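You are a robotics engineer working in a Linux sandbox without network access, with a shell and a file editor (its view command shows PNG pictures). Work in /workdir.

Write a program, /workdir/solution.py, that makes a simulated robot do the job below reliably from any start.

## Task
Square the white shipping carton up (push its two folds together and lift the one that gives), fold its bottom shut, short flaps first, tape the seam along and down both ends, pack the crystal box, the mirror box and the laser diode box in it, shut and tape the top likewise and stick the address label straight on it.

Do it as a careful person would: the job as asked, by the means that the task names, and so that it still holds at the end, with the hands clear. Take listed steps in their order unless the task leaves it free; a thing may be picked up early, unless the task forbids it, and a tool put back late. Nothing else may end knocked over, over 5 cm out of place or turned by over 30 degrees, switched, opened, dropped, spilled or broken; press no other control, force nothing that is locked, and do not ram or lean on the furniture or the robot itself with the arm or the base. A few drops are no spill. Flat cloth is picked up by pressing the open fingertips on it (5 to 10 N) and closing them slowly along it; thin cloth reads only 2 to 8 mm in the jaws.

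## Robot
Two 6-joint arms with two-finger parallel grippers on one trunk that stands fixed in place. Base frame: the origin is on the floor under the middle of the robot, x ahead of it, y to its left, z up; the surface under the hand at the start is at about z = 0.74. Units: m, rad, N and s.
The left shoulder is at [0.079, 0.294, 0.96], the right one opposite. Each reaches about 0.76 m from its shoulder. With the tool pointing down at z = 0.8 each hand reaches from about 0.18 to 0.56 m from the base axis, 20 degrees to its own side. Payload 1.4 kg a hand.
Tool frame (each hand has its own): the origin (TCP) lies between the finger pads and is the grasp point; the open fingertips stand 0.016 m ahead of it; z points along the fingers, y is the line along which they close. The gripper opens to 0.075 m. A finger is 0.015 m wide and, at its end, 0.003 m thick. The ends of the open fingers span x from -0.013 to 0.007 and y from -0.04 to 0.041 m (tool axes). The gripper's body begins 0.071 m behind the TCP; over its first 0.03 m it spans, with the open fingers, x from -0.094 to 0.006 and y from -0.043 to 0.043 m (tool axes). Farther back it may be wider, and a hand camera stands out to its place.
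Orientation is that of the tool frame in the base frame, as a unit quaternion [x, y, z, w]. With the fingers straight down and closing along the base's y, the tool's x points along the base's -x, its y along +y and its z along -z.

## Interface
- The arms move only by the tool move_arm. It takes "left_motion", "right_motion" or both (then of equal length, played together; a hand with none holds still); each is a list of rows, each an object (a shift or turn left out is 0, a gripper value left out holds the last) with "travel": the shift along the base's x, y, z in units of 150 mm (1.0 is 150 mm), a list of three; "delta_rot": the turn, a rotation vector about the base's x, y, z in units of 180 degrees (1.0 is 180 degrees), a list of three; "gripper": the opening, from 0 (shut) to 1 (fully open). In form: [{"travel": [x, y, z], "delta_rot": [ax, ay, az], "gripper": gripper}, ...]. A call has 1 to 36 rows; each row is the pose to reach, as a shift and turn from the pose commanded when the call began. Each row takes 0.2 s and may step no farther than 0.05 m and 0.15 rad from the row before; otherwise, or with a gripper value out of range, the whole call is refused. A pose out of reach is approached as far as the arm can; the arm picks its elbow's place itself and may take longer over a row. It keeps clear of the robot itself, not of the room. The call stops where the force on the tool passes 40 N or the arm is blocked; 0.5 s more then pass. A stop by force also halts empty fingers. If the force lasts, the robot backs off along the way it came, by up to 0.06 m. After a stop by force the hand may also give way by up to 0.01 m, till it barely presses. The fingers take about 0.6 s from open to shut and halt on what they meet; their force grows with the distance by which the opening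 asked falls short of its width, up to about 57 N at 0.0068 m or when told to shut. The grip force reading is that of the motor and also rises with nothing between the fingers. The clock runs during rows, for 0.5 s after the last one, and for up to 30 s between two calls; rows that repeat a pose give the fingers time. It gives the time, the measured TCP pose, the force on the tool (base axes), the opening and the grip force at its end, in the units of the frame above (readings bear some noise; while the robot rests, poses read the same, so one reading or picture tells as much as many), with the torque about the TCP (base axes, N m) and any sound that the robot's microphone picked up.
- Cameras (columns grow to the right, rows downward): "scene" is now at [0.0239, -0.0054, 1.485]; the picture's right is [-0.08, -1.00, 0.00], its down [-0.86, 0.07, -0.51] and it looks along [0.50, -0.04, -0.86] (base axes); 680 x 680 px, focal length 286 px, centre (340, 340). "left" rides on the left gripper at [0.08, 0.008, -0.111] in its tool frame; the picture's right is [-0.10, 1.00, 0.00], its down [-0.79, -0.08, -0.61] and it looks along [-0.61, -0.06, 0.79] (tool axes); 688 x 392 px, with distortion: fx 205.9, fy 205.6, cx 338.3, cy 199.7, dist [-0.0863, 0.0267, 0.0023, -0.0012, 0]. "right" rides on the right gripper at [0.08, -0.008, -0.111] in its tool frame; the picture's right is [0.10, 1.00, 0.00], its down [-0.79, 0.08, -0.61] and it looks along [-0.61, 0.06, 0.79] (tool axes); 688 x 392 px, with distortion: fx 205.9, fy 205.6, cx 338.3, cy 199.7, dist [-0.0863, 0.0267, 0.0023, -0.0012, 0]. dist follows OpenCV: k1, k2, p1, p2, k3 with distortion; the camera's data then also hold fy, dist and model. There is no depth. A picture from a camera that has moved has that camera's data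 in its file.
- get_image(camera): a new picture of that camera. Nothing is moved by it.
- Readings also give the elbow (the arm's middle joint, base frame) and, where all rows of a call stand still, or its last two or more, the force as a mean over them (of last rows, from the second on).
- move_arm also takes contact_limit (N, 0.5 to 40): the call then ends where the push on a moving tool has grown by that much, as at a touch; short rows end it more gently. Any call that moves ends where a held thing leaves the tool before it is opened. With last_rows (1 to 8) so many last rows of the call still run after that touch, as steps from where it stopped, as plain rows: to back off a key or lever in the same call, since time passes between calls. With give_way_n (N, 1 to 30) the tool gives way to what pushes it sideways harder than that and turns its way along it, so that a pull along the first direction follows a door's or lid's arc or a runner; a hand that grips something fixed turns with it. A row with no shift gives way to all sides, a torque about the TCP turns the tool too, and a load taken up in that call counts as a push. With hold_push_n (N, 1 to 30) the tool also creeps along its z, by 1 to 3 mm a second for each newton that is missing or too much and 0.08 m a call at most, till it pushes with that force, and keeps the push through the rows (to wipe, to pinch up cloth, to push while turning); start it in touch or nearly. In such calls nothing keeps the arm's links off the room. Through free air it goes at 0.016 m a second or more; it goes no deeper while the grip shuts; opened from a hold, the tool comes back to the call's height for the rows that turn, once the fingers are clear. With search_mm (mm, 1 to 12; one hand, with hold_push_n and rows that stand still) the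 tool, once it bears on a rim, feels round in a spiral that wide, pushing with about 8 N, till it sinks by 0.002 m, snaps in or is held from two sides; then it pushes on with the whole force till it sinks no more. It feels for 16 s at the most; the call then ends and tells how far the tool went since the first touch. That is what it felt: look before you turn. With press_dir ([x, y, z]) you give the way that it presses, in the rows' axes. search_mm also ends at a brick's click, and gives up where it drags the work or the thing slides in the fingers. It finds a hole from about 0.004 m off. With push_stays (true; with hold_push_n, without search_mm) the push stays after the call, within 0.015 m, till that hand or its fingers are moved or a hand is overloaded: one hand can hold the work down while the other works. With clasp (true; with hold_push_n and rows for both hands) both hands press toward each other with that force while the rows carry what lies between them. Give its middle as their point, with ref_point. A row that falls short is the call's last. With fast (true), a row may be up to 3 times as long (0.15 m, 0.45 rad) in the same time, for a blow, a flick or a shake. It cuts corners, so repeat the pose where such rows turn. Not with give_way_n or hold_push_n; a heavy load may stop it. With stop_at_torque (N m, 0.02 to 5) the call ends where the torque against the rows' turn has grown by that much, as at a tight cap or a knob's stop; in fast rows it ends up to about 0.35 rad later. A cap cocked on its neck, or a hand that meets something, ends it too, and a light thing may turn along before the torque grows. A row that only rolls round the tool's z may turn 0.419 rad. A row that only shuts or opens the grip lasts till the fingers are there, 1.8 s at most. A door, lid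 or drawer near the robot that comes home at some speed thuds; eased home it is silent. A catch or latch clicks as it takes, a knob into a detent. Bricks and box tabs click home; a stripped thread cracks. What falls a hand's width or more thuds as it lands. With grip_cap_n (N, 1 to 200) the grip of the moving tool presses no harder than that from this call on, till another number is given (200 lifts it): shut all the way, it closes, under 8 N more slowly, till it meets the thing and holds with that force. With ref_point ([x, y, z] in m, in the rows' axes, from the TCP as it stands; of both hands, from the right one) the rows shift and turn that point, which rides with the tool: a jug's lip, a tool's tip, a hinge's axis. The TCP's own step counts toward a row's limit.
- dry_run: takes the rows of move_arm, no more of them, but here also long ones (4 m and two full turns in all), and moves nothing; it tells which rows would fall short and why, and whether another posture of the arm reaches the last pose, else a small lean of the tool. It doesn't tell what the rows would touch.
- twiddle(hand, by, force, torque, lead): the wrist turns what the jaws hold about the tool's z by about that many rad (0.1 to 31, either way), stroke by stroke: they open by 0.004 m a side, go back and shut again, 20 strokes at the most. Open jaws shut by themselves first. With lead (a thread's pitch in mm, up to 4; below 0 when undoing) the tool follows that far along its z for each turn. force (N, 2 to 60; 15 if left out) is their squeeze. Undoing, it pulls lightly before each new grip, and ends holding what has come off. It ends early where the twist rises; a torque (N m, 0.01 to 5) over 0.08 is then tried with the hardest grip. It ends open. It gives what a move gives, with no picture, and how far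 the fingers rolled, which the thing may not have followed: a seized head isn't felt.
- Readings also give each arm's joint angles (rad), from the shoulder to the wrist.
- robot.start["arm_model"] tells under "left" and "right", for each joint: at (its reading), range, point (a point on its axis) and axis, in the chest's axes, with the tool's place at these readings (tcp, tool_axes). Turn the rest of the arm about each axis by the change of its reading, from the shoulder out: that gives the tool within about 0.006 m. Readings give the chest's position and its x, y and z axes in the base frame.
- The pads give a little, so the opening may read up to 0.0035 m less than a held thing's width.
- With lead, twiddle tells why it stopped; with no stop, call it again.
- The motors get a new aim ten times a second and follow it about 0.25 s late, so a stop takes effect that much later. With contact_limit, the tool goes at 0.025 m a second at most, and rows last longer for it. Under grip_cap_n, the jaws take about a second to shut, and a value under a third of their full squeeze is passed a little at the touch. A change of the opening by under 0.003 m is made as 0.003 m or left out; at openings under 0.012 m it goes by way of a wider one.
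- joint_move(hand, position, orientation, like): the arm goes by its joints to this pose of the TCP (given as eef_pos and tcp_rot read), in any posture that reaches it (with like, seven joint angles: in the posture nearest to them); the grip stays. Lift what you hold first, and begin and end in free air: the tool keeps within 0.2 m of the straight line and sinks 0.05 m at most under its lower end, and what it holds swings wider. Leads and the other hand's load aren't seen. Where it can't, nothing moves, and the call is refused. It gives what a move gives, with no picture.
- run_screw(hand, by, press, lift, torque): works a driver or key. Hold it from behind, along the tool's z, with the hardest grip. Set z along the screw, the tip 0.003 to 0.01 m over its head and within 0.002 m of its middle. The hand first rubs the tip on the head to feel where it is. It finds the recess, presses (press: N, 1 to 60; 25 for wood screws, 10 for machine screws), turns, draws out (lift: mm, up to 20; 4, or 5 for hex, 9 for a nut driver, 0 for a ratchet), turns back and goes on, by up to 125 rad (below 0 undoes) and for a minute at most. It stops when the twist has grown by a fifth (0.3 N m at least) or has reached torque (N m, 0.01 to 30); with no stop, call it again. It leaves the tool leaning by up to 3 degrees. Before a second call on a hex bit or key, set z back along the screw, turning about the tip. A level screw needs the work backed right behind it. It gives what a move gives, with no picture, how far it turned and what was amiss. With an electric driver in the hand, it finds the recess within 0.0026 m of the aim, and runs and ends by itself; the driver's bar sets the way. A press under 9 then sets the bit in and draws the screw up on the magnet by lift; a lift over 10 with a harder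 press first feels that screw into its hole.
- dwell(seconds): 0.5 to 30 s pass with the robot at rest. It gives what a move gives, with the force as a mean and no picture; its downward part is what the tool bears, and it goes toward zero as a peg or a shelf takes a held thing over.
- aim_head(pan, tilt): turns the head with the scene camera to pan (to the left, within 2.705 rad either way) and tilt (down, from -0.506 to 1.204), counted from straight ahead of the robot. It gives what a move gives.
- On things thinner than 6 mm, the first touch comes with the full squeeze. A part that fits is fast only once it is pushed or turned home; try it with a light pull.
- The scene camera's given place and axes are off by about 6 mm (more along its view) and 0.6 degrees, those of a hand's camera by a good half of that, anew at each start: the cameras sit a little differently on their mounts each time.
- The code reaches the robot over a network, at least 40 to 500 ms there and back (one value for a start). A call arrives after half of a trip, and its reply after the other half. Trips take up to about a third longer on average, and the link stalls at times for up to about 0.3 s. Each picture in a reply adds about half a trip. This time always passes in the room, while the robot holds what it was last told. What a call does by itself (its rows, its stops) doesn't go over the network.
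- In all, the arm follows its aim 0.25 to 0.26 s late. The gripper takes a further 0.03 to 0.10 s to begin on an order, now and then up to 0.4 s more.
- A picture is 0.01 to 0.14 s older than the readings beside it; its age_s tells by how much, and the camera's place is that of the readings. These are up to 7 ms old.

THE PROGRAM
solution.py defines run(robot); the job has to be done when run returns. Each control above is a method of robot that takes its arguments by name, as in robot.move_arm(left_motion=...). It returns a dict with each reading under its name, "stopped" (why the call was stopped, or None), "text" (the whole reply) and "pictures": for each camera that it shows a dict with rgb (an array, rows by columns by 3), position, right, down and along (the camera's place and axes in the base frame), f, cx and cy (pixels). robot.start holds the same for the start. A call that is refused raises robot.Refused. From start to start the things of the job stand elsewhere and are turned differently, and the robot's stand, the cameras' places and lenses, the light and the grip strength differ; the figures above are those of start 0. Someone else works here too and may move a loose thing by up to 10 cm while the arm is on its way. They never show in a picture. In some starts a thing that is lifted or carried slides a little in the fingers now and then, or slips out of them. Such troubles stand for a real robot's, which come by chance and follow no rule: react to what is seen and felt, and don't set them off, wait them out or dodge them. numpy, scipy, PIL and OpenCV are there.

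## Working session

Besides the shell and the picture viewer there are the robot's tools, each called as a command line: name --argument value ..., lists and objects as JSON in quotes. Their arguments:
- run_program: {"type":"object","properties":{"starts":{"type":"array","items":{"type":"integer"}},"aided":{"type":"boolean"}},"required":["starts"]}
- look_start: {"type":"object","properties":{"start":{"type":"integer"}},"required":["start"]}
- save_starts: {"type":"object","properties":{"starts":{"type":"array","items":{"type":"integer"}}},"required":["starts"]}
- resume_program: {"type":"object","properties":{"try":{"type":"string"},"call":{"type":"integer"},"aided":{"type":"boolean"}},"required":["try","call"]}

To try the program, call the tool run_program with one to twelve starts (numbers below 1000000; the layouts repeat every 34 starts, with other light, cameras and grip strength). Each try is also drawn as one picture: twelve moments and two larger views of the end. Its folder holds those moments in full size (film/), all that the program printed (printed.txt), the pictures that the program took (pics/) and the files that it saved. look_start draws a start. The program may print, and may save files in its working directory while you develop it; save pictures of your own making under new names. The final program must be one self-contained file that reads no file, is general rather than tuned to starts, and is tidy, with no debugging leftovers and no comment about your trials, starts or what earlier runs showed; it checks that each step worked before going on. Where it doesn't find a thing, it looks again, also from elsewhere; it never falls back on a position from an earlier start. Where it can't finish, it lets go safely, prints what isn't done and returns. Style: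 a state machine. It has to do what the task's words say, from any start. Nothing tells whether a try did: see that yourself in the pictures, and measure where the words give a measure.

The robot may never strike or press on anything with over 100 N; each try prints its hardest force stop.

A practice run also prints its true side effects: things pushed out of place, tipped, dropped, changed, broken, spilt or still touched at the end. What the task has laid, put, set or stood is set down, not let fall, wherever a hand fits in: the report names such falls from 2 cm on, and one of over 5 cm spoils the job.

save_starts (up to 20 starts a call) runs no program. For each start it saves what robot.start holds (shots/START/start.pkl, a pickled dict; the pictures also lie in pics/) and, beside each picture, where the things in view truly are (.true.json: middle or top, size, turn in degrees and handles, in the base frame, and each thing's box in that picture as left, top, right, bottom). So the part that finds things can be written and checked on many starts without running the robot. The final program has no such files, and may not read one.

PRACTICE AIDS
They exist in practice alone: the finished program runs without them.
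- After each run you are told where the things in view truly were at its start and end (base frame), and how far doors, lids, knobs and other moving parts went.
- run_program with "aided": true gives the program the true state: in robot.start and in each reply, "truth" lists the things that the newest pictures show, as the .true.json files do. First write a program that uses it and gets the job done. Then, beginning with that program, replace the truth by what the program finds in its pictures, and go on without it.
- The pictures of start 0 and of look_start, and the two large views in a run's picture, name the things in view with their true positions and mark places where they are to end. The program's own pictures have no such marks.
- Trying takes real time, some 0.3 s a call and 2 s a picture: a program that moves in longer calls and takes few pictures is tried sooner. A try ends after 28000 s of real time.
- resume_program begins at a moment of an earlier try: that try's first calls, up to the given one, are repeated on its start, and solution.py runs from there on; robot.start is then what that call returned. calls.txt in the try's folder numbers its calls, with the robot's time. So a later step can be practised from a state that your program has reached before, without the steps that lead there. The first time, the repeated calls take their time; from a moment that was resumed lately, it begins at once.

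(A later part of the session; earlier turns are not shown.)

View /tmp/t.png

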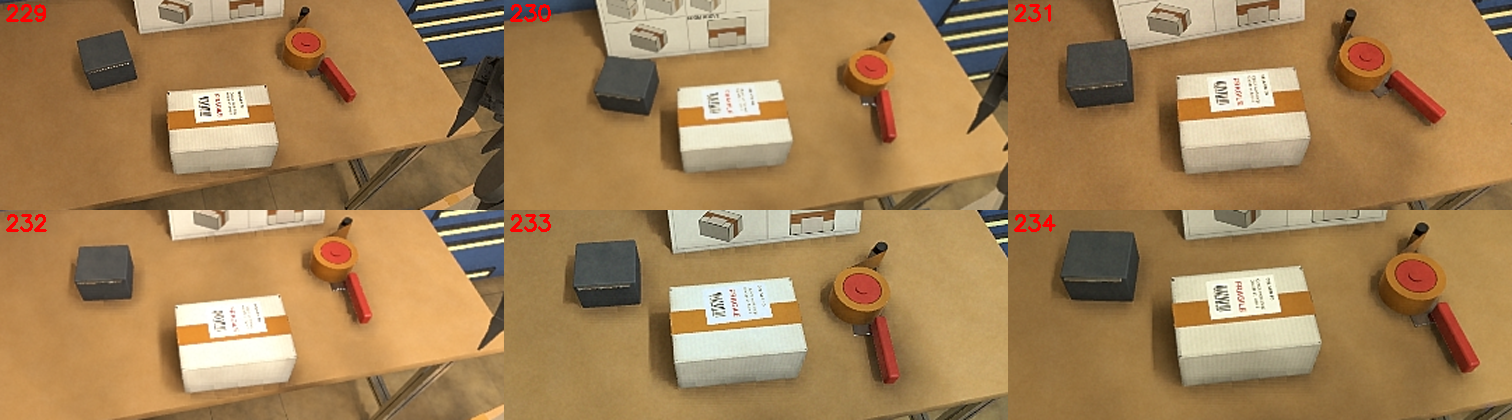

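View /workdir/runs/172_start230/film.png

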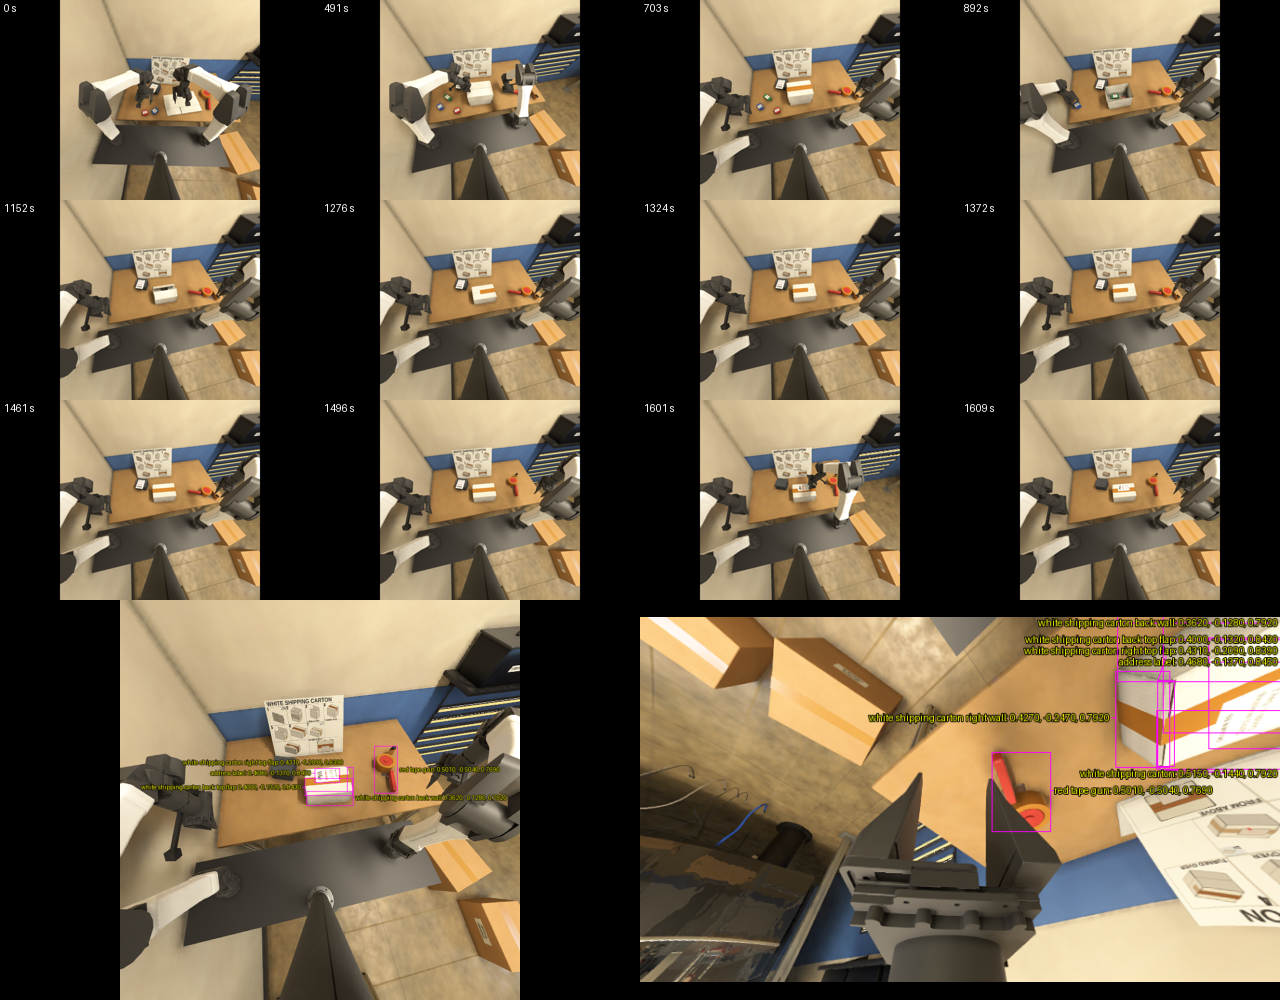

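```bash
cd /workdir && sed -n 1,700p solution.py
```

```text
"""Sets up a shipping carton, packs three boxes in it, tapes it shut and labels it, with two arms.

Lengths are in metres and angles in degrees, except joint angles (rad). The carton's own frame has
x across the seam (away from the robot), y along the seam (to the left) and z up.
"""
import re
from itertools import product

import cv2
import numpy as np
from scipy.optimize import least_squares
from scipy.spatial.transform import Rotation

X, Y, Z = np.eye(3)
TABLE = .74


def unit(v):
    return np.asarray(v, float) / np.linalg.norm(v)


def wrap(angle, period=360.):
    return (angle + period / 2) % period - period / 2


def sin(angle):
    return np.sin(np.radians(angle))


def cos(angle):
    return np.cos(np.radians(angle))


def turn(rotvec):
    return Rotation.from_rotvec(rotvec).as_matrix()


def rotvec(R):
    return Rotation.from_matrix(R).as_rotvec()


def rot(axis, angle):
    return turn(unit(axis) * np.radians(angle))


def heading(v):
    return np.degrees(np.arctan2(v[1], v[0]))


def ori(yaw=0., pitch=0., roll=0.):
    """A tool orientation: the fingers point down, tipped by pitch toward the heading yaw, and rolled."""
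    return rot(Z, yaw) @ rot(Y, 180 - pitch) @ rot(Z, roll)


class Frame:
    """A place on or over the table with a heading; calling it turns local coordinates into base ones."""

    def __init__(self, x, y, yaw, z=TABLE):
        self.p, self.yaw, self.R = np.array([x, y, z], float), float(yaw), rot(Z, yaw)

    def __call__(self, x, y=None, z=0.):
        return self.p + np.asarray(x if y is None else [x, y, z], float) @ self.R.T

    def local(self, points):
        return (np.asarray(points) - self.p) @ self.R

    def raised(self, height):
        return Frame(*self.p[:2], self.yaw, self.p[2] + height)

    def off(self, other):
        return np.linalg.norm((self.p - other.p)[:2])

    @property
    def pose(self):
        return np.array([self.p[0], self.p[1], self.yaw])


# ---------------------------------------------------------------- the arms' geometry

HANDS = ('left', 'right')
SIDE = {'left': 1., 'right': -1.}
OTHER = {'left': 'right', 'right': 'left'}
LIMITS = np.array([[-2.5, 2.5], [-1.536, 2.059], [.464, 3.054], [-1.536, 1.536], [-1.536, 1.536], [-2.059, 2.059]])
STIFFNESS = np.array([80., 80., 80., 6.3, 6.3, 6.3])
UPPER_ARM, FOREARM, WRIST, ELBOW_SET = .264, .25224, .074, .24018
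STRETCH = .513
WRIST_TO_TCP = np.array([.044, 0, .1662])
OPEN = .075
TIP = np.array([0, 0, .016])
MOST_ROWS = 36


def shoulder(hand):
    return np.array([.06, .3 * SIDE[hand], .96])


def joints(hand, p, R):
    """The six joint angles for a tool pose. Where it is too far, the elbow reads less than straight."""
    w = p - R @ WRIST_TO_TCP - shoulder(hand)
    swing = np.arctan2(w[1], w[0])
    c, s = np.cos(swing), np.sin(swing)
    A = np.array([[c, s, 0], [-s, c, 0], [0, 0, 1]]) @ R
    dip = np.arctan2(-A[2, 2], A[0, 2])
    u, v = np.hypot(w[0], w[1]) - .02 - WRIST * np.cos(dip), w[2] + WRIST * np.sin(dip)
    far = np.hypot(u, v)
    d = np.clip(far, .03, STRETCH)
    lift = np.pi / 2 - np.arctan2(v, u) - np.arccos((UPPER_ARM ** 2 + d * d - FOREARM ** 2) / (2 * UPPER_ARM * d))
    bend = np.pi - np.arccos((UPPER_ARM ** 2 + FOREARM ** 2 - d * d) / (2 * UPPER_ARM * FOREARM)) + ELBOW_SET
    under = np.array([-np.sin(dip), 0, -np.cos(dip)])
    return np.array([swing, lift, bend - 10 * max(far - STRETCH, 0), dip - lift - bend + np.pi / 2,
                     np.arcsin(np.clip(A[1, 2], -1, 1)), np.arctan2(-under @ A[:, 1], under @ A[:, 0])])


def tool_pose(hand, q):
    """The tool pose at these joint angles."""
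    swing, lift, bend, pitch, yaw, roll = q
    dip, fore = pitch + lift + bend - np.pi / 2, lift + bend - ELBOW_SET
    u = .02 + UPPER_ARM * np.sin(lift) + FOREARM * np.sin(fore) + WRIST * np.cos(dip)
    v = UPPER_ARM * np.cos(lift) + FOREARM * np.cos(fore) - WRIST * np.sin(dip)
    A = turn(swing * Z)
    R = A @ turn((np.pi / 2 + dip) * Y) @ turn(-yaw * X) @ turn(roll * Z)
    return shoulder(hand) + A @ [u, 0, v] + R @ WRIST_TO_TCP, R


def sag(hand, p, R, point, force):
    """How far the soft joints give at a pose under a force on a point of the tool."""
    q = joints(hand, p, R)
    p, R = tool_pose(hand, q)
    torque = np.zeros(6)
    for i, nudge in enumerate(1e-4 * np.eye(6)):
        p1, R1 = tool_pose(hand, q + nudge)
        torque[i] = (p1 + R1 @ R.T @ (point - p) - point) @ force / 1e-4
    return torque / STIFFNESS


def at(point, R, grip=None, local=TIP):
    """The waypoint that brings a point of the tool to a place."""
    return np.asarray(point, float) - R @ np.asarray(local, float), R, grip


def pushing(hand, way, force, local=TIP):
    """The waypoint with the added lead by which a point of the tool exerts a force there."""
    p, R, grip, lead = *way, *(None, None, None, 0.)[len(way):]
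    return p, R, grip, lead + sag(hand, p, R, p + R @ local, force)


class Failed(Exception):
    """A step did not work out."""


class Arms:
    """Moves the arms through waypoints (position, orientation, opening, lead); None keeps a value.

    Waypoints are true poses: error holds how far each arm's joints and foot are from their readings.
    The joints are soft, so each arm is aimed beyond its waypoint by a lead, which takes up loads.
    """

    def __init__(self, robot):
        self.robot, self.last = robot, robot.start
        self.error = {h: np.zeros(9) for h in HANDS}
        self.aim = {h: self.reading(h) for h in HANDS}
        self.goal = dict(self.aim)
        self.lead = {h: np.zeros(6) for h in HANDS}
        self.grip = {h: None for h in HANDS}
        self.carrying = False

    def reading(self, hand):
        return np.array(self.last[hand + '_eef_pos']), Rotation.from_quat(self.last[hand + '_tcp_rot']).as_matrix()

    def pose(self, hand):
        p, R = tool_pose(hand, joints(hand, *self.reading(hand)) + self.error[hand][:6])
        return p + self.error[hand][6:], R

    def angles(self, hand, p, R, *_):
        """What the joints read at a true pose."""
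        return joints(hand, p - self.error[hand][6:], R) - self.error[hand][:6]

    def nearest(self, hand, p, R):
        """The joint angles for a pose; out of reach, the orientation gives way before the fingertips' place."""
        q, low, high = self.angles(hand, p, R), LIMITS[:, 0] + .03, LIMITS[:, 1] - .03

        def misses(q):
            place, axes = tool_pose(hand, q + self.error[hand][:6])
            return np.append(place + self.error[hand][6:] + axes @ TIP - p - R @ TIP, .04 * rotvec(axes @ R.T))

        inside = np.clip(q, low, high)
        return q if (q == inside).all() else least_squares(misses, inside, bounds=(low - .001, high + .001),
                                                           max_nfev=12).x

    def margin(self, hand, path):
        """How far the joints stay from their limits (rad) and the hand from the body (dm); negative if they don't."""
        q = np.array([self.angles(hand, *way) for way in path])
        return min((q - LIMITS[:, 0]).min(), (LIMITS[:, 1] - q).min(), 10 * clearance(path, BODY))

    def easiest(self, hand, paths, solids=()):
        """The first of the paths that is easy to reach and clear of the solids, or else the one nearest to that."""
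        ranked = sorted(paths, key=lambda path: -min(self.margin(hand, path) / .11, clearance(path, solids) / .008, 1.))
        if self.margin(hand, ranked[0]) < -.35:
            raise Failed(f'the {hand} hand cannot reach there')
        return next((path for path in ranked[:12] if self._passes_body(hand, path)), ranked[0])

    def _passes_body(self, hand, path):
        """Where a path comes near the robot's body, asks the robot whether there is room to spare."""
        close = [way[0] for way in path if clearance([way], BODY) < .04]
        if not close:
            return True
        ways = sorted((way for way in path if np.linalg.norm(way[0] - close[0]) < .1), key=lambda way: -way[0][2])
        poses = [tool_pose(hand, self.nearest(hand, p - .005 * X - .003 * Z, R)) for p, R, *_ in ways]
        reply = self.robot.dry_run(**{hand + '_motion': [self._row(hand, *pose, OPEN) for pose in poses]})
        return not any('fall short' in key for key in reply)

    def point(self, hand, local):
        p, R = self.pose(hand)
        return p + R @ local

    def miss(self, *hands):
        """How far the hands are, at most, from their last waypoints."""
        return max(np.linalg.norm(self.pose(h)[0] - self.goal[h][0]) for h in hands)

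    def gap(self, hand):
        return self.last[hand + '_finger_gap']

    def push(self, hand, local=(0, 0, 0)):
        """The force that a point of the tool exerts, judged by how far the joints stay behind their aim."""
        p, R = self.pose(hand)
        behind = joints(hand, *self.aim[hand]) - joints(hand, *self.reading(hand))
        per_newton = np.column_stack([sag(hand, p, R, p + R @ local, axis) for axis in (X, Y, Z)])
        weight = np.sqrt(STIFFNESS)
        return np.linalg.lstsq(per_newton * weight[:, None], behind * weight, rcond=None)[0]

    def rest(self, seconds):
        self.last = self.robot.dwell(seconds=seconds)

    def move(self, speed=.035, spin=.12, hold=0, by_joints=False, squeeze=None, **paths):
        """Plays the paths of one or both hands together, waypoint by waypoint. The speeds are per row of 0.2 s."""
        rows = {h: [] for h in paths}
        for i in range(max(map(len, paths.values()))):
            legs = {h: self._leg(h, path[min(i, len(path) - 1)], by_joints) for h, path in paths.items()}
            count = max(self._count(leg, speed, spin) for leg, _ in legs.values())
            for h, (leg, grip) in legs.items():
                rows[h] += [(*leg(k / count), grip) for k in range(1, count + 1)]
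        for h in rows:
            rows[h] += [rows[h][-1]] * hold
        self._send(rows, {} if squeeze is None else {'grip_cap_n': squeeze})

    def _leg(self, hand, way, by_joints):
        """The aim as a function of the progress toward a waypoint, and the opening to ask for on the way."""
        (p0, R0), lead0 = self.goal[hand], self.lead[hand]
        p, R, grip, lead = *way, *(None, None, None, np.zeros(6))[len(way):]
        p, R = p0 if p is None else np.asarray(p, float), R0 if R is None else R
        q0, q1, twist = self.nearest(hand, p0, R0), self.nearest(hand, p, R), rotvec(R @ R0.T)

        def leg(t):
            q = q0 + t * (q1 - q0) if by_joints else self.nearest(hand, p0 + t * (p - p0), turn(t * twist) @ R0)
            return tool_pose(hand, np.clip(q + lead0 + t * (lead - lead0), LIMITS[:, 0] + .015, LIMITS[:, 1] - .015))

        self.goal[hand], self.lead[hand] = (p, R), lead
        self.grip[hand] = self.grip[hand] if grip is None else grip
        return leg, self.grip[hand]

    @staticmethod
    def _count(leg, speed, spin):
        poses = [leg(t) for t in np.linspace(0, 1, 7)]
        return int(1 + sum(max(np.linalg.norm(b[0] - a[0]) / speed, np.linalg.norm(rotvec(b[1] @ a[1].T)) / spin)
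                           for a, b in zip(poses, poses[1:])))

    def _row(self, hand, p, R, grip):
        row = {'travel': ((p - self.aim[hand][0]) / .15).tolist(),
               'delta_rot': (rotvec(R @ self.aim[hand][1].T) / np.pi).tolist()}
        return row if grip is None else {**row, 'gripper': grip / OPEN}

    def _next_call(self, rows):
        """The motions for one call, with too long rows split into steps; and the aims and rows done at each step."""
        now, call, progress, done = dict(self.aim), {}, [], 0
        while done < len(rows) and len(progress) < MOST_ROWS:
            steps = [(p - now[h][0], rotvec(R @ now[h][1].T)) for h, p, R, _ in rows[done]]
            parts = int(1 + max(max(np.linalg.norm(s) / .049, np.linalg.norm(t) / .147) for s, t in steps))
            for (h, _, _, grip), (shift, twist) in zip(rows[done], steps):
                now[h] = now[h][0] + shift / parts, turn(twist / parts) @ now[h][1]
                call.setdefault(h + '_motion', []).append(self._row(h, *now[h], grip))
            done += parts == 1
            progress.append((dict(now), done))
        return call, progress

    def _send(self, rows, options):
        """Sends the rows in as many calls as it takes, and goes on after a row that falls a little short."""
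        rows, interrupted = list(zip(*([(h, *row) for row in hand_rows] for h, hand_rows in rows.items()))), 0
        while rows:
            call, progress = self._next_call(rows)
            self.last = self.robot.move_arm(**call, **options)
            stop = self.last['stopped']
            if not stop:
                remarks = str([text for key, text in self.last.items() if 'out of reach' in key])
                short = re.findall(r'row (\d+):.*?short by ([\d.]+) m', remarks)
                self.aim, done = progress[min((int(row) for row, _ in short), default=0) - 1]
                rows = rows[done:]
                if all(float(distance) < .015 for _, distance in short):
                    continue
                self.slacken(*HANDS)
                raise Failed('a pose is out of reach')
            still = tuple((h, *self.aim[h], None) for h in HANDS if h + '_motion' not in call)
            self.aim = {h: self.reading(h) for h in HANDS}
            if 'held thing' not in stop or self.carrying or interrupted == 2:
                self.slacken(*HANDS)
                raise Failed(f'the arm was stopped ({stop})')
            reached = min(range(progress[-1][1] or 1),
                          key=lambda i: sum(np.linalg.norm(p - self.aim[h][0]) for h, p, _, _ in rows[i]))
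            rows, interrupted = [row + still for row in rows[reached:]], interrupted + 1

    def slacken(self, *hands):
        """Takes where the hands are as their waypoints, so that the next move eases off from there."""
        for h in hands:
            self.goal[h] = self.pose(h)
            self.lead[h] = joints(h, *self.aim[h]) - joints(h, *self.reading(h))

    def track(self, most=12., again=0, speed=.015, spin=.08, **paths):
        """Follows the paths against resistance, adding to the lead what each waypoint is missed by.

        No hand is led to push with more than about `most` newtons.
        """
        for i in range(max(map(len, paths.values())) + again):
            lead = {}
            for h in paths:
                lead[h] = self.lead[h]
                if i:
                    lead[h] = lead[h] + .8 * (self.nearest(h, *self.goal[h]) - joints(h, *self.reading(h)))
                    lead[h] = np.clip(lead[h] * min(1., most / max(np.linalg.norm(self.push(h)), 1e-6)), -.3, .3)
            self.move(speed, spin,
                      **{h: [(*path[min(i, len(path) - 1)], None)[:3] + (lead[h],)] for h, path in paths.items()})

    def shift(self, speed=.03, **shifts):
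        """Moves hands from where they are by the given shifts, one after the other, and drops their leads."""
        self.slacken(*shifts)
< truncated lines 334-432 >
...g(b / r / (wb / wr)) / np.log(wr / wb)
        tint = np.log(g / r) - (1 - np.clip(pale, -1, 1)) * np.log(wg / wr)
        neutral = ramp(pale, .35, .65) * ramp(pale, 1.6, 1.35) * ramp(abs(tint), .25, .15)
        self.colours = {
            'white': neutral * ramp(g, .42, .54),
            'grey': neutral,
            'dark': ramp(pale, .4, .65) * ramp(np.maximum(np.maximum(r, g), b), .5, .38) * ramp(abs(tint), .35, .2),
            'wood': ramp(pale, .6, .35) * ramp(abs(tint), .3, .2) * ramp(r / wr, .3, .45),
            'bare': ramp(abs(pale), .3, .2) * ramp(abs(tint), .12, .07) * ramp(r / wr, .55, .68),
            'tape': ramp(pale, .2, -.15) * ramp(g / r, .35, .45) * ramp(r, .25, .35),
            'brown': ramp(pale, .55, .3),
            'red': ramp(g / r, .56, .42) * ramp(b / g, .5, .7) * ramp(r, .15, .25),
            'green': ramp(g / np.maximum(r, b), 1.15, 1.4),
            'blue': ramp(b / np.maximum(r, g), 1.2, 1.5) * ramp(b, .2, .3),
            'any': np.ones_like(r)}
        self.colours = {k: v.astype(np.float32) for k, v in self.colours.items()}
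        return self

    def map(self, colour):
        return 1 - self.colours[colour[4:]] if colour.startswith('not ') else self.colours[colour]

    def share(self, colour, points):
        """How much of the points, given in the base frame, shows this colour."""
        return float(sample(self.map(colour), self.px(points)).mean())

    def outline(self, part, place, spacing=4.):
        """Points on the part's outline, in its own frame, and the outward directions in the picture."""
        if ((place(part.corners) - self.p) @ self.R[:, 2]).min() < .01:
            return np.zeros((0, 3)), np.zeros((0, 2))
        uv = self.px(place(part.corners))
        hull = cv2.convexHull(uv.astype(np.float32), returnPoints=False)[:, 0]
        ends = np.roll(hull, -1)
        along = np.concatenate([[0], np.cumsum(np.linalg.norm(uv[ends] - uv[hull], axis=1))])
        stations = np.linspace(0, along[-1], int(np.clip(along[-1] / spacing, 24, 140)), endpoint=False) + .3
        edge = np.searchsorted(along, stations) - 1
        t = ((stations - along[edge]) / np.diff(along)[edge])[:, None]
        a, b = part.corners[hull[edge]], part.corners[ends[edge]]
        points = a + t * (b - a)
        here = self.px(place(points))
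        normals = (self.px(place(points + .01 * (b - a))) - here)[:, ::-1] * [1, -1]
        normals /= np.linalg.norm(normals, axis=1)[:, None]
        normals *= np.sign(((here - uv.mean(0)) * normals).sum(1))[:, None]
        free = ((here > 0) & (here < self.rgb.shape[1::-1])).all(1)
        if part.hidden is not None:
            cover = cv2.convexHull(self.px(place(part.hidden)).astype(np.float32))
            free &= [cv2.pointPolygonTest(cover, tuple(map(float, q)), False) < 0 for q in here + 1.5 * normals]
        return points[free], normals[free]

    def edges(self, part, uv, normals, reach):
        """For each outline point, the part's edge within reach along the normal, and whether there is one."""
        steps = np.arange(-reach - 2.5, reach + 2.51, .5)
        lines = uv[:, None] + steps[None, :, None] * normals[:, None]
        across = normals[:, None, ::-1] * [1, -1]
        rgb = sum(sample(self.rgb, lines + k * across) for k in (-1, 0, 1)) / 3
        strength = np.linalg.norm(rgb[:, 7:-3] - rgb[:, 3:-7], axis=2)
        if self.colours:
            inside, outside = sample(self.map(part.inside), lines), sample(self.map(part.outside), lines)
            fitting = np.maximum(inside[:, :-10], inside[:, 2:-8]) * np.maximum(outside[:, 10:], outside[:, 8:-2])
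        else:
            fitting = np.ones_like(strength)
        steps, best = steps[5:-5], (strength * fitting).argmax(1)
        peak = np.take_along_axis(strength, best[:, None], 1)
        weight = np.maximum(strength - .6 * peak, 0) * (abs(steps - steps[best][:, None]) < 1.6)
        offset = (weight * steps).sum(1) / (weight.sum(1) + 1e-9)
        found = (peak[:, 0] > 12) & (fitting[np.arange(len(best)), best] > .4) & (abs(offset) < reach - .4)
        return uv + offset[:, None] * normals, found

    def locate(self, parts, near, radius, turns, step=.008, gap=3.):
        """Finds a thing that stands within radius of a place, turned by one of the angles from it.

        Gives its frame and the share of its outline that was found.
        """
        grid = np.arange(-radius, radius + 1e-9, step)
        shifts = np.array([[x, y, 0] for x in grid for y in grid if np.hypot(x, y) <= radius + step])
        soft = {k: cv2.blur(self.map(k), (3, 3)) for part in parts for k in (part.inside, part.outside)}
        candidates = []
        for angle in turns:
            frame, score = Frame(*near.p[:2], near.yaw + angle), np.zeros(len(shifts))
            for part in parts:
                points, normals = self.outline(part, frame, 9.)
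                if len(points):
                    uv = self.px(frame(points) + shifts[:, None])
                    inside = sample(soft[part.inside], uv - gap * normals)
                    score += (inside * sample(soft[part.outside], uv + gap * normals)).sum(1)
            candidates.append((score.max(), frame.pose + shifts[score.argmax()]))
        candidates.sort(key=lambda c: -c[0])
        pose, share = max((fit([(self, parts, lambda v: Frame(*v))], guess, [.03, .03, 15])
                           for _, guess in candidates[:3]), key=lambda fitted: fitted[1])
        return Frame(*pose), share

    def patches(self, colour, z, least_area, hands=HANDS):
        """The middles, at height z, of the patches of a colour that lie within range of the hands, largest first."""
        _, _, stats, middles = cv2.connectedComponentsWithStats((self.colours[colour] > .5).astype(np.uint8))
        found = []
        for size, middle in zip(stats[1:, cv2.CC_STAT_AREA], middles[1:]):
            point = self.ground(middle, z)[0]
            area = size * ((point - self.p) @ self.R[:, 2]) ** 2 / self.focal.prod()
            if area > least_area and min(np.linalg.norm((point - shoulder(h))[:2]) for h in hands) < .75:
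                found.append((area, point))
        return sorted(found, key=lambda patch: -patch[0])


def fit(cases, guess, spread, reaches=(6, 4, 2.5)):
    """Refines the numbers for which, in each case (view, parts, place), place(numbers) lays the parts on their edges.

    Gives the numbers and the share of the outlines that was found.
    """
    values, spread, share = np.array(guess, float), np.array(spread, float), 0.
    for reach in reaches:
        seen, total = [], 0
        for view, parts, place in cases:
            marked, placed = [np.zeros((0, 7))], place(values)
            for part in parts:
                points, normals = view.outline(part, placed)
                if len(points):
                    marks, found = view.edges(part, view.px(placed(points)), normals, reach)
                    marked.append(np.column_stack([points, normals, marks])[found])
                total += len(points)
            seen.append(np.concatenate(marked))
        if sum(map(len, seen)) < 6:
            return values, 0.

        def misses(v):
            return np.concatenate([((view.px(place(v)(s[:, :3])) - s[:, 5:]) * s[:, 3:5]).sum(1)
                                   for (view, _, place), s in zip(cases, seen)])

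        def costs(v):
            miss = misses(v) * 6 / reach
            return np.append(np.sign(miss) * np.sqrt(np.log1p(miss ** 2)), (v - guess) / spread)

        values = least_squares(costs, values, x_scale=spread, max_nfev=20).x
        share = np.sum(abs(misses(values)) < 1.2) / total
    return values, share


# ---------------------------------------------------------------- the things

PLATFORM = block((-.0705, .1555), .4047, (.893,))
BODY = [(Frame(0, 0, 0, 0), block((-.1, .172), .43, (0, .857)))]
LONG, WIDE, WALL, FLAP = .1115, .078, .051, .075
BOXES = {'mirror box': ('red', (.05, .05, .035)), 'laser diode box': ('blue', (.065, .045, .03)),
         'crystal box': ('green', (.085, .04, .035))}
FLAT_HALF, FLAT_SHIFT = np.array([.1268, .1833]), .0745
FLAT = [Part(block(*FLAT_HALF, (.0075,)) - block(0, FLAT_HALF[1], (0,))[:, 1:2] * .016 * Z, 'white', 'wood')]
FINGERS = [np.array([[.005, -.001, .016], [.005, .0025, .016], [-.035, 0, -.02], [.006, .0095, -.02]]) * [1, side, 1]
           + side * OPEN / 2 * Y for side in (1, -1)]
HAND_LINE = np.array([(.095, 0, -.1), (.095, .02, -.1), (.006, .043, -.1), (.006, .064, -.055), (.006, .05, -.02),
                      (.007, .041, .016), (-.013, .041, .016), (-.045, .04, -.02), (-.07, .042, -.045),
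                      (-.094, .043, -.071), (-.094, 0, -.071)])
HAND_SHAPE = np.concatenate([np.linspace(HAND_LINE[:-1], HAND_LINE[1:], 5).reshape(-1, 3) * [1, side, 1]
                             for side in (1, -1)])
CAMERA_SHAPE = np.array([[x, y, z] for x, z in ((.097, -.098), (.118, -.122), (.085, -.15)) for y in (-.03, 0, .03)])
GUN_SHAPE = block((-.06, .25), (-.045, .085), (0, .058))
FEEDER_SHAPE = block((-.06, .085), .06, (0, .076))
ROOM_WALL = block((.01, 1), 1, (0, 1))
GUN = [Part(block((-.058, .07), (-.008, .012), (.013, .041)), 'red', 'not red'),
       Part(disc(.13, .029, .039, (.05,)), 'red', 'not red')]
OVERTURNED_GUN = [Part(block((-.058, .058), (-.012, .008), (.015, .043)), 'red', 'not red'), Part(
    np.array([[.058, .012, .055], [.058, -.04, .055], [.155, -.04, .055], [.232, .035, .055]]), 'grey', 'not grey')]
LABEL_HALF, LABEL_HEIGHT = np.array([.057, .038]), .075
FEEDER = [Part(block((-.06, .055), LABEL_HALF[1], (LABEL_HEIGHT,)), 'white', 'not white'),
          Part(block((-.025, .083), .059, (0, .071)), 'dark', 'wood', block(*LABEL_HALF + .007, (LABEL_HEIGHT,)))]


def box_parts(colour, size):
    corners = block(size[0] / 2, size[1] / 2, (0, size[2]))
    return [Part(corners, colour, 'not ' + colour), Part(corners, 'not wood', 'wood')]


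class Box(Frame):
    """One of the small boxes, with its length, width and height as it lies."""

    def __init__(self, frame, colour, size):
        super().__init__(*frame.pose)
        self.size, self.parts = size, box_parts(colour, size)
        self.corners = self.parts[0].corners


def gun_on_edge(pitch):
    """The tape gun's handle and roll as it stands on the roll, its nose raised by pitch and its plate toward -y."""
    handle, roll = ((shape - [.13, .029, .029]) @ (rot(Y, -pitch) @ rot(X, -90)).T
                    for shape in (GUN[0].corners, disc(.13, .029, .056, (.006, .054))))
    shift = .056 * Z - handle.mean(0) * X
    return [Part(handle + shift, 'red', 'not red'), Part(roll + shift, 'tape', 'not tape')]


def lying_parts(bottom_shut):
    """The carton on a long wall; once its bottom is shut, that end is toward +x."""
    return [Part(block((-WALL - FLAP, WALL + (.003 if bottom_shut else FLAP)), LONG, (.002, 2 * WIDE - .002)), 'white',
                 'wood')]


def standing_parts(rim, flaps):
    """The carton with its upper hinges at height rim; its upper flaps are 'up', 'long ones up', 'loose' or 'shut'."""
    body, whole = block(WIDE, LONG, (0, rim)), block(WIDE, LONG, (0, rim + FLAP))
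    if flaps == 'up':
        return [Part(np.r_[block(WIDE, LONG - .001, (0, rim)), block(WIDE - .003, LONG - .003, (rim + FLAP - .001,))],
                     'white', 'wood')]
    if flaps == 'long ones up':
        long_flaps = [block((side * (WIDE - .003),) * 2, LONG - .004, (rim, rim + FLAP - .001)) for side in (1, -1)]
        return [Part(shape, 'white', 'wood', block(WIDE, LONG - .01, (.02, rim + FLAP - .015)))
                for shape in (body, *long_flaps)]
    return [Part(body, 'white', 'wood', whole if flaps == 'loose' else None)]


def carry(p, R, old, new):
    """Where a pose gets to that rides with a tool from its old pose to a new one."""
    return new[0] + new[1] @ old[1].T @ (p - old[0]), new[1] @ old[1].T @ R


def learn_shades(views):
    """How the white card and the table's wood look to a camera; each camera has a colour cast of its own."""
    spots = np.array([[x, y, TABLE] for x in np.arange(.3, .58, .01) for y in np.arange(-.45, .3, .01)])
    rgb = np.concatenate([sample(view.rgb, view.px(spots)) for view in views])
    rgb = rgb[rgb.max(1) > 0] + 1
    white = np.median(rgb[rgb[:, 2] > .7 * np.percentile(rgb[:, 2], 95)], axis=0)
    r, g, b = (rgb / white).T
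    wood = rgb[(b < .72 * r) & (g > .6 * r) & (g < .92 * r)]
    if len(wood) < 20:
        raise Failed('the table with the carton is not in view')
    return white, np.median(wood, axis=0)


class Eyes:
    """Takes pictures. The scene camera is trued on the robot's own platform, and the hands on what that camera sees."""

    def __init__(self, robot, arms):
        self.robot, self.arms, self.shades = robot, arms, {}
        self.mount = {camera: np.zeros(6) for camera in ('scene', *HANDS)}

    def look(self, camera='scene'):
        shot = self.robot.get_image(camera=camera)['pictures'][camera]
        p, R = camera_pose(shot, self.mount[camera])
        if camera in HANDS:
            p, R = carry(p, R, self.arms.reading(camera), self.arms.pose(camera))
        view = View(shot, p, R)
        return view.sort_colours(*self.shades[camera]) if self.shades else view

    def true_hand(self, hand, lookouts, landmarks):
        """Finds the arm's error and its camera's mount from how landmarks and fingers look from several poses."""
        cases, views = [], []
        for way in lookouts:
            self.arms.move(by_joints=True, hold=1, **{hand: [(*way, OPEN)]})
            view, (p, R) = self.look(hand), self.arms.reading(hand)

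            def room(v, view=view, said=(p, R), q=joints(hand, p, R)):
                place, axes = tool_pose(hand, q + v[:6])
                return view.as_from(*carry(*camera_pose(view.shot, v[9:]), said, (place + v[6:9], axes)))

            views.append(view)
            cases += [(view, landmarks, room),
                      (view, [Part(p + finger @ R.T, 'dark', 'not dark') for finger in FINGERS],
                       lambda v, view=view: view.as_from(*camera_pose(view.shot, v[9:])))]
        self.shades[hand] = learn_shades(views)
        for view in views:
            view.sort_colours(*self.shades[hand])
        values, share = fit(cases, np.zeros(15), np.repeat([.015, .07, .015, .004, .005], 3),
                            (30, 18, 12, 8, 5, 3, 2.5))
        if share < .22:
            raise Failed(f"the {hand} hand's pictures don't agree with the scene camera's")
        self.arms.error[hand], self.mount[hand] = values[:9], values[9:]
        self.arms.slacken(hand)

    def true_scene(self):
        """Finds the scene camera's mount and learns the colours of the card and the table."""
        self.shades = {}
        view = self.look()
        mount, share = fit([(view, [Part(PLATFORM, 'any', 'any')], lambda v: view.as_from(*camera_pose(view.shot, v)))],
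                           np.zeros(6), [.006, .006, .012, .01, .01, .01], (12, 6, 3, 2.5))
```

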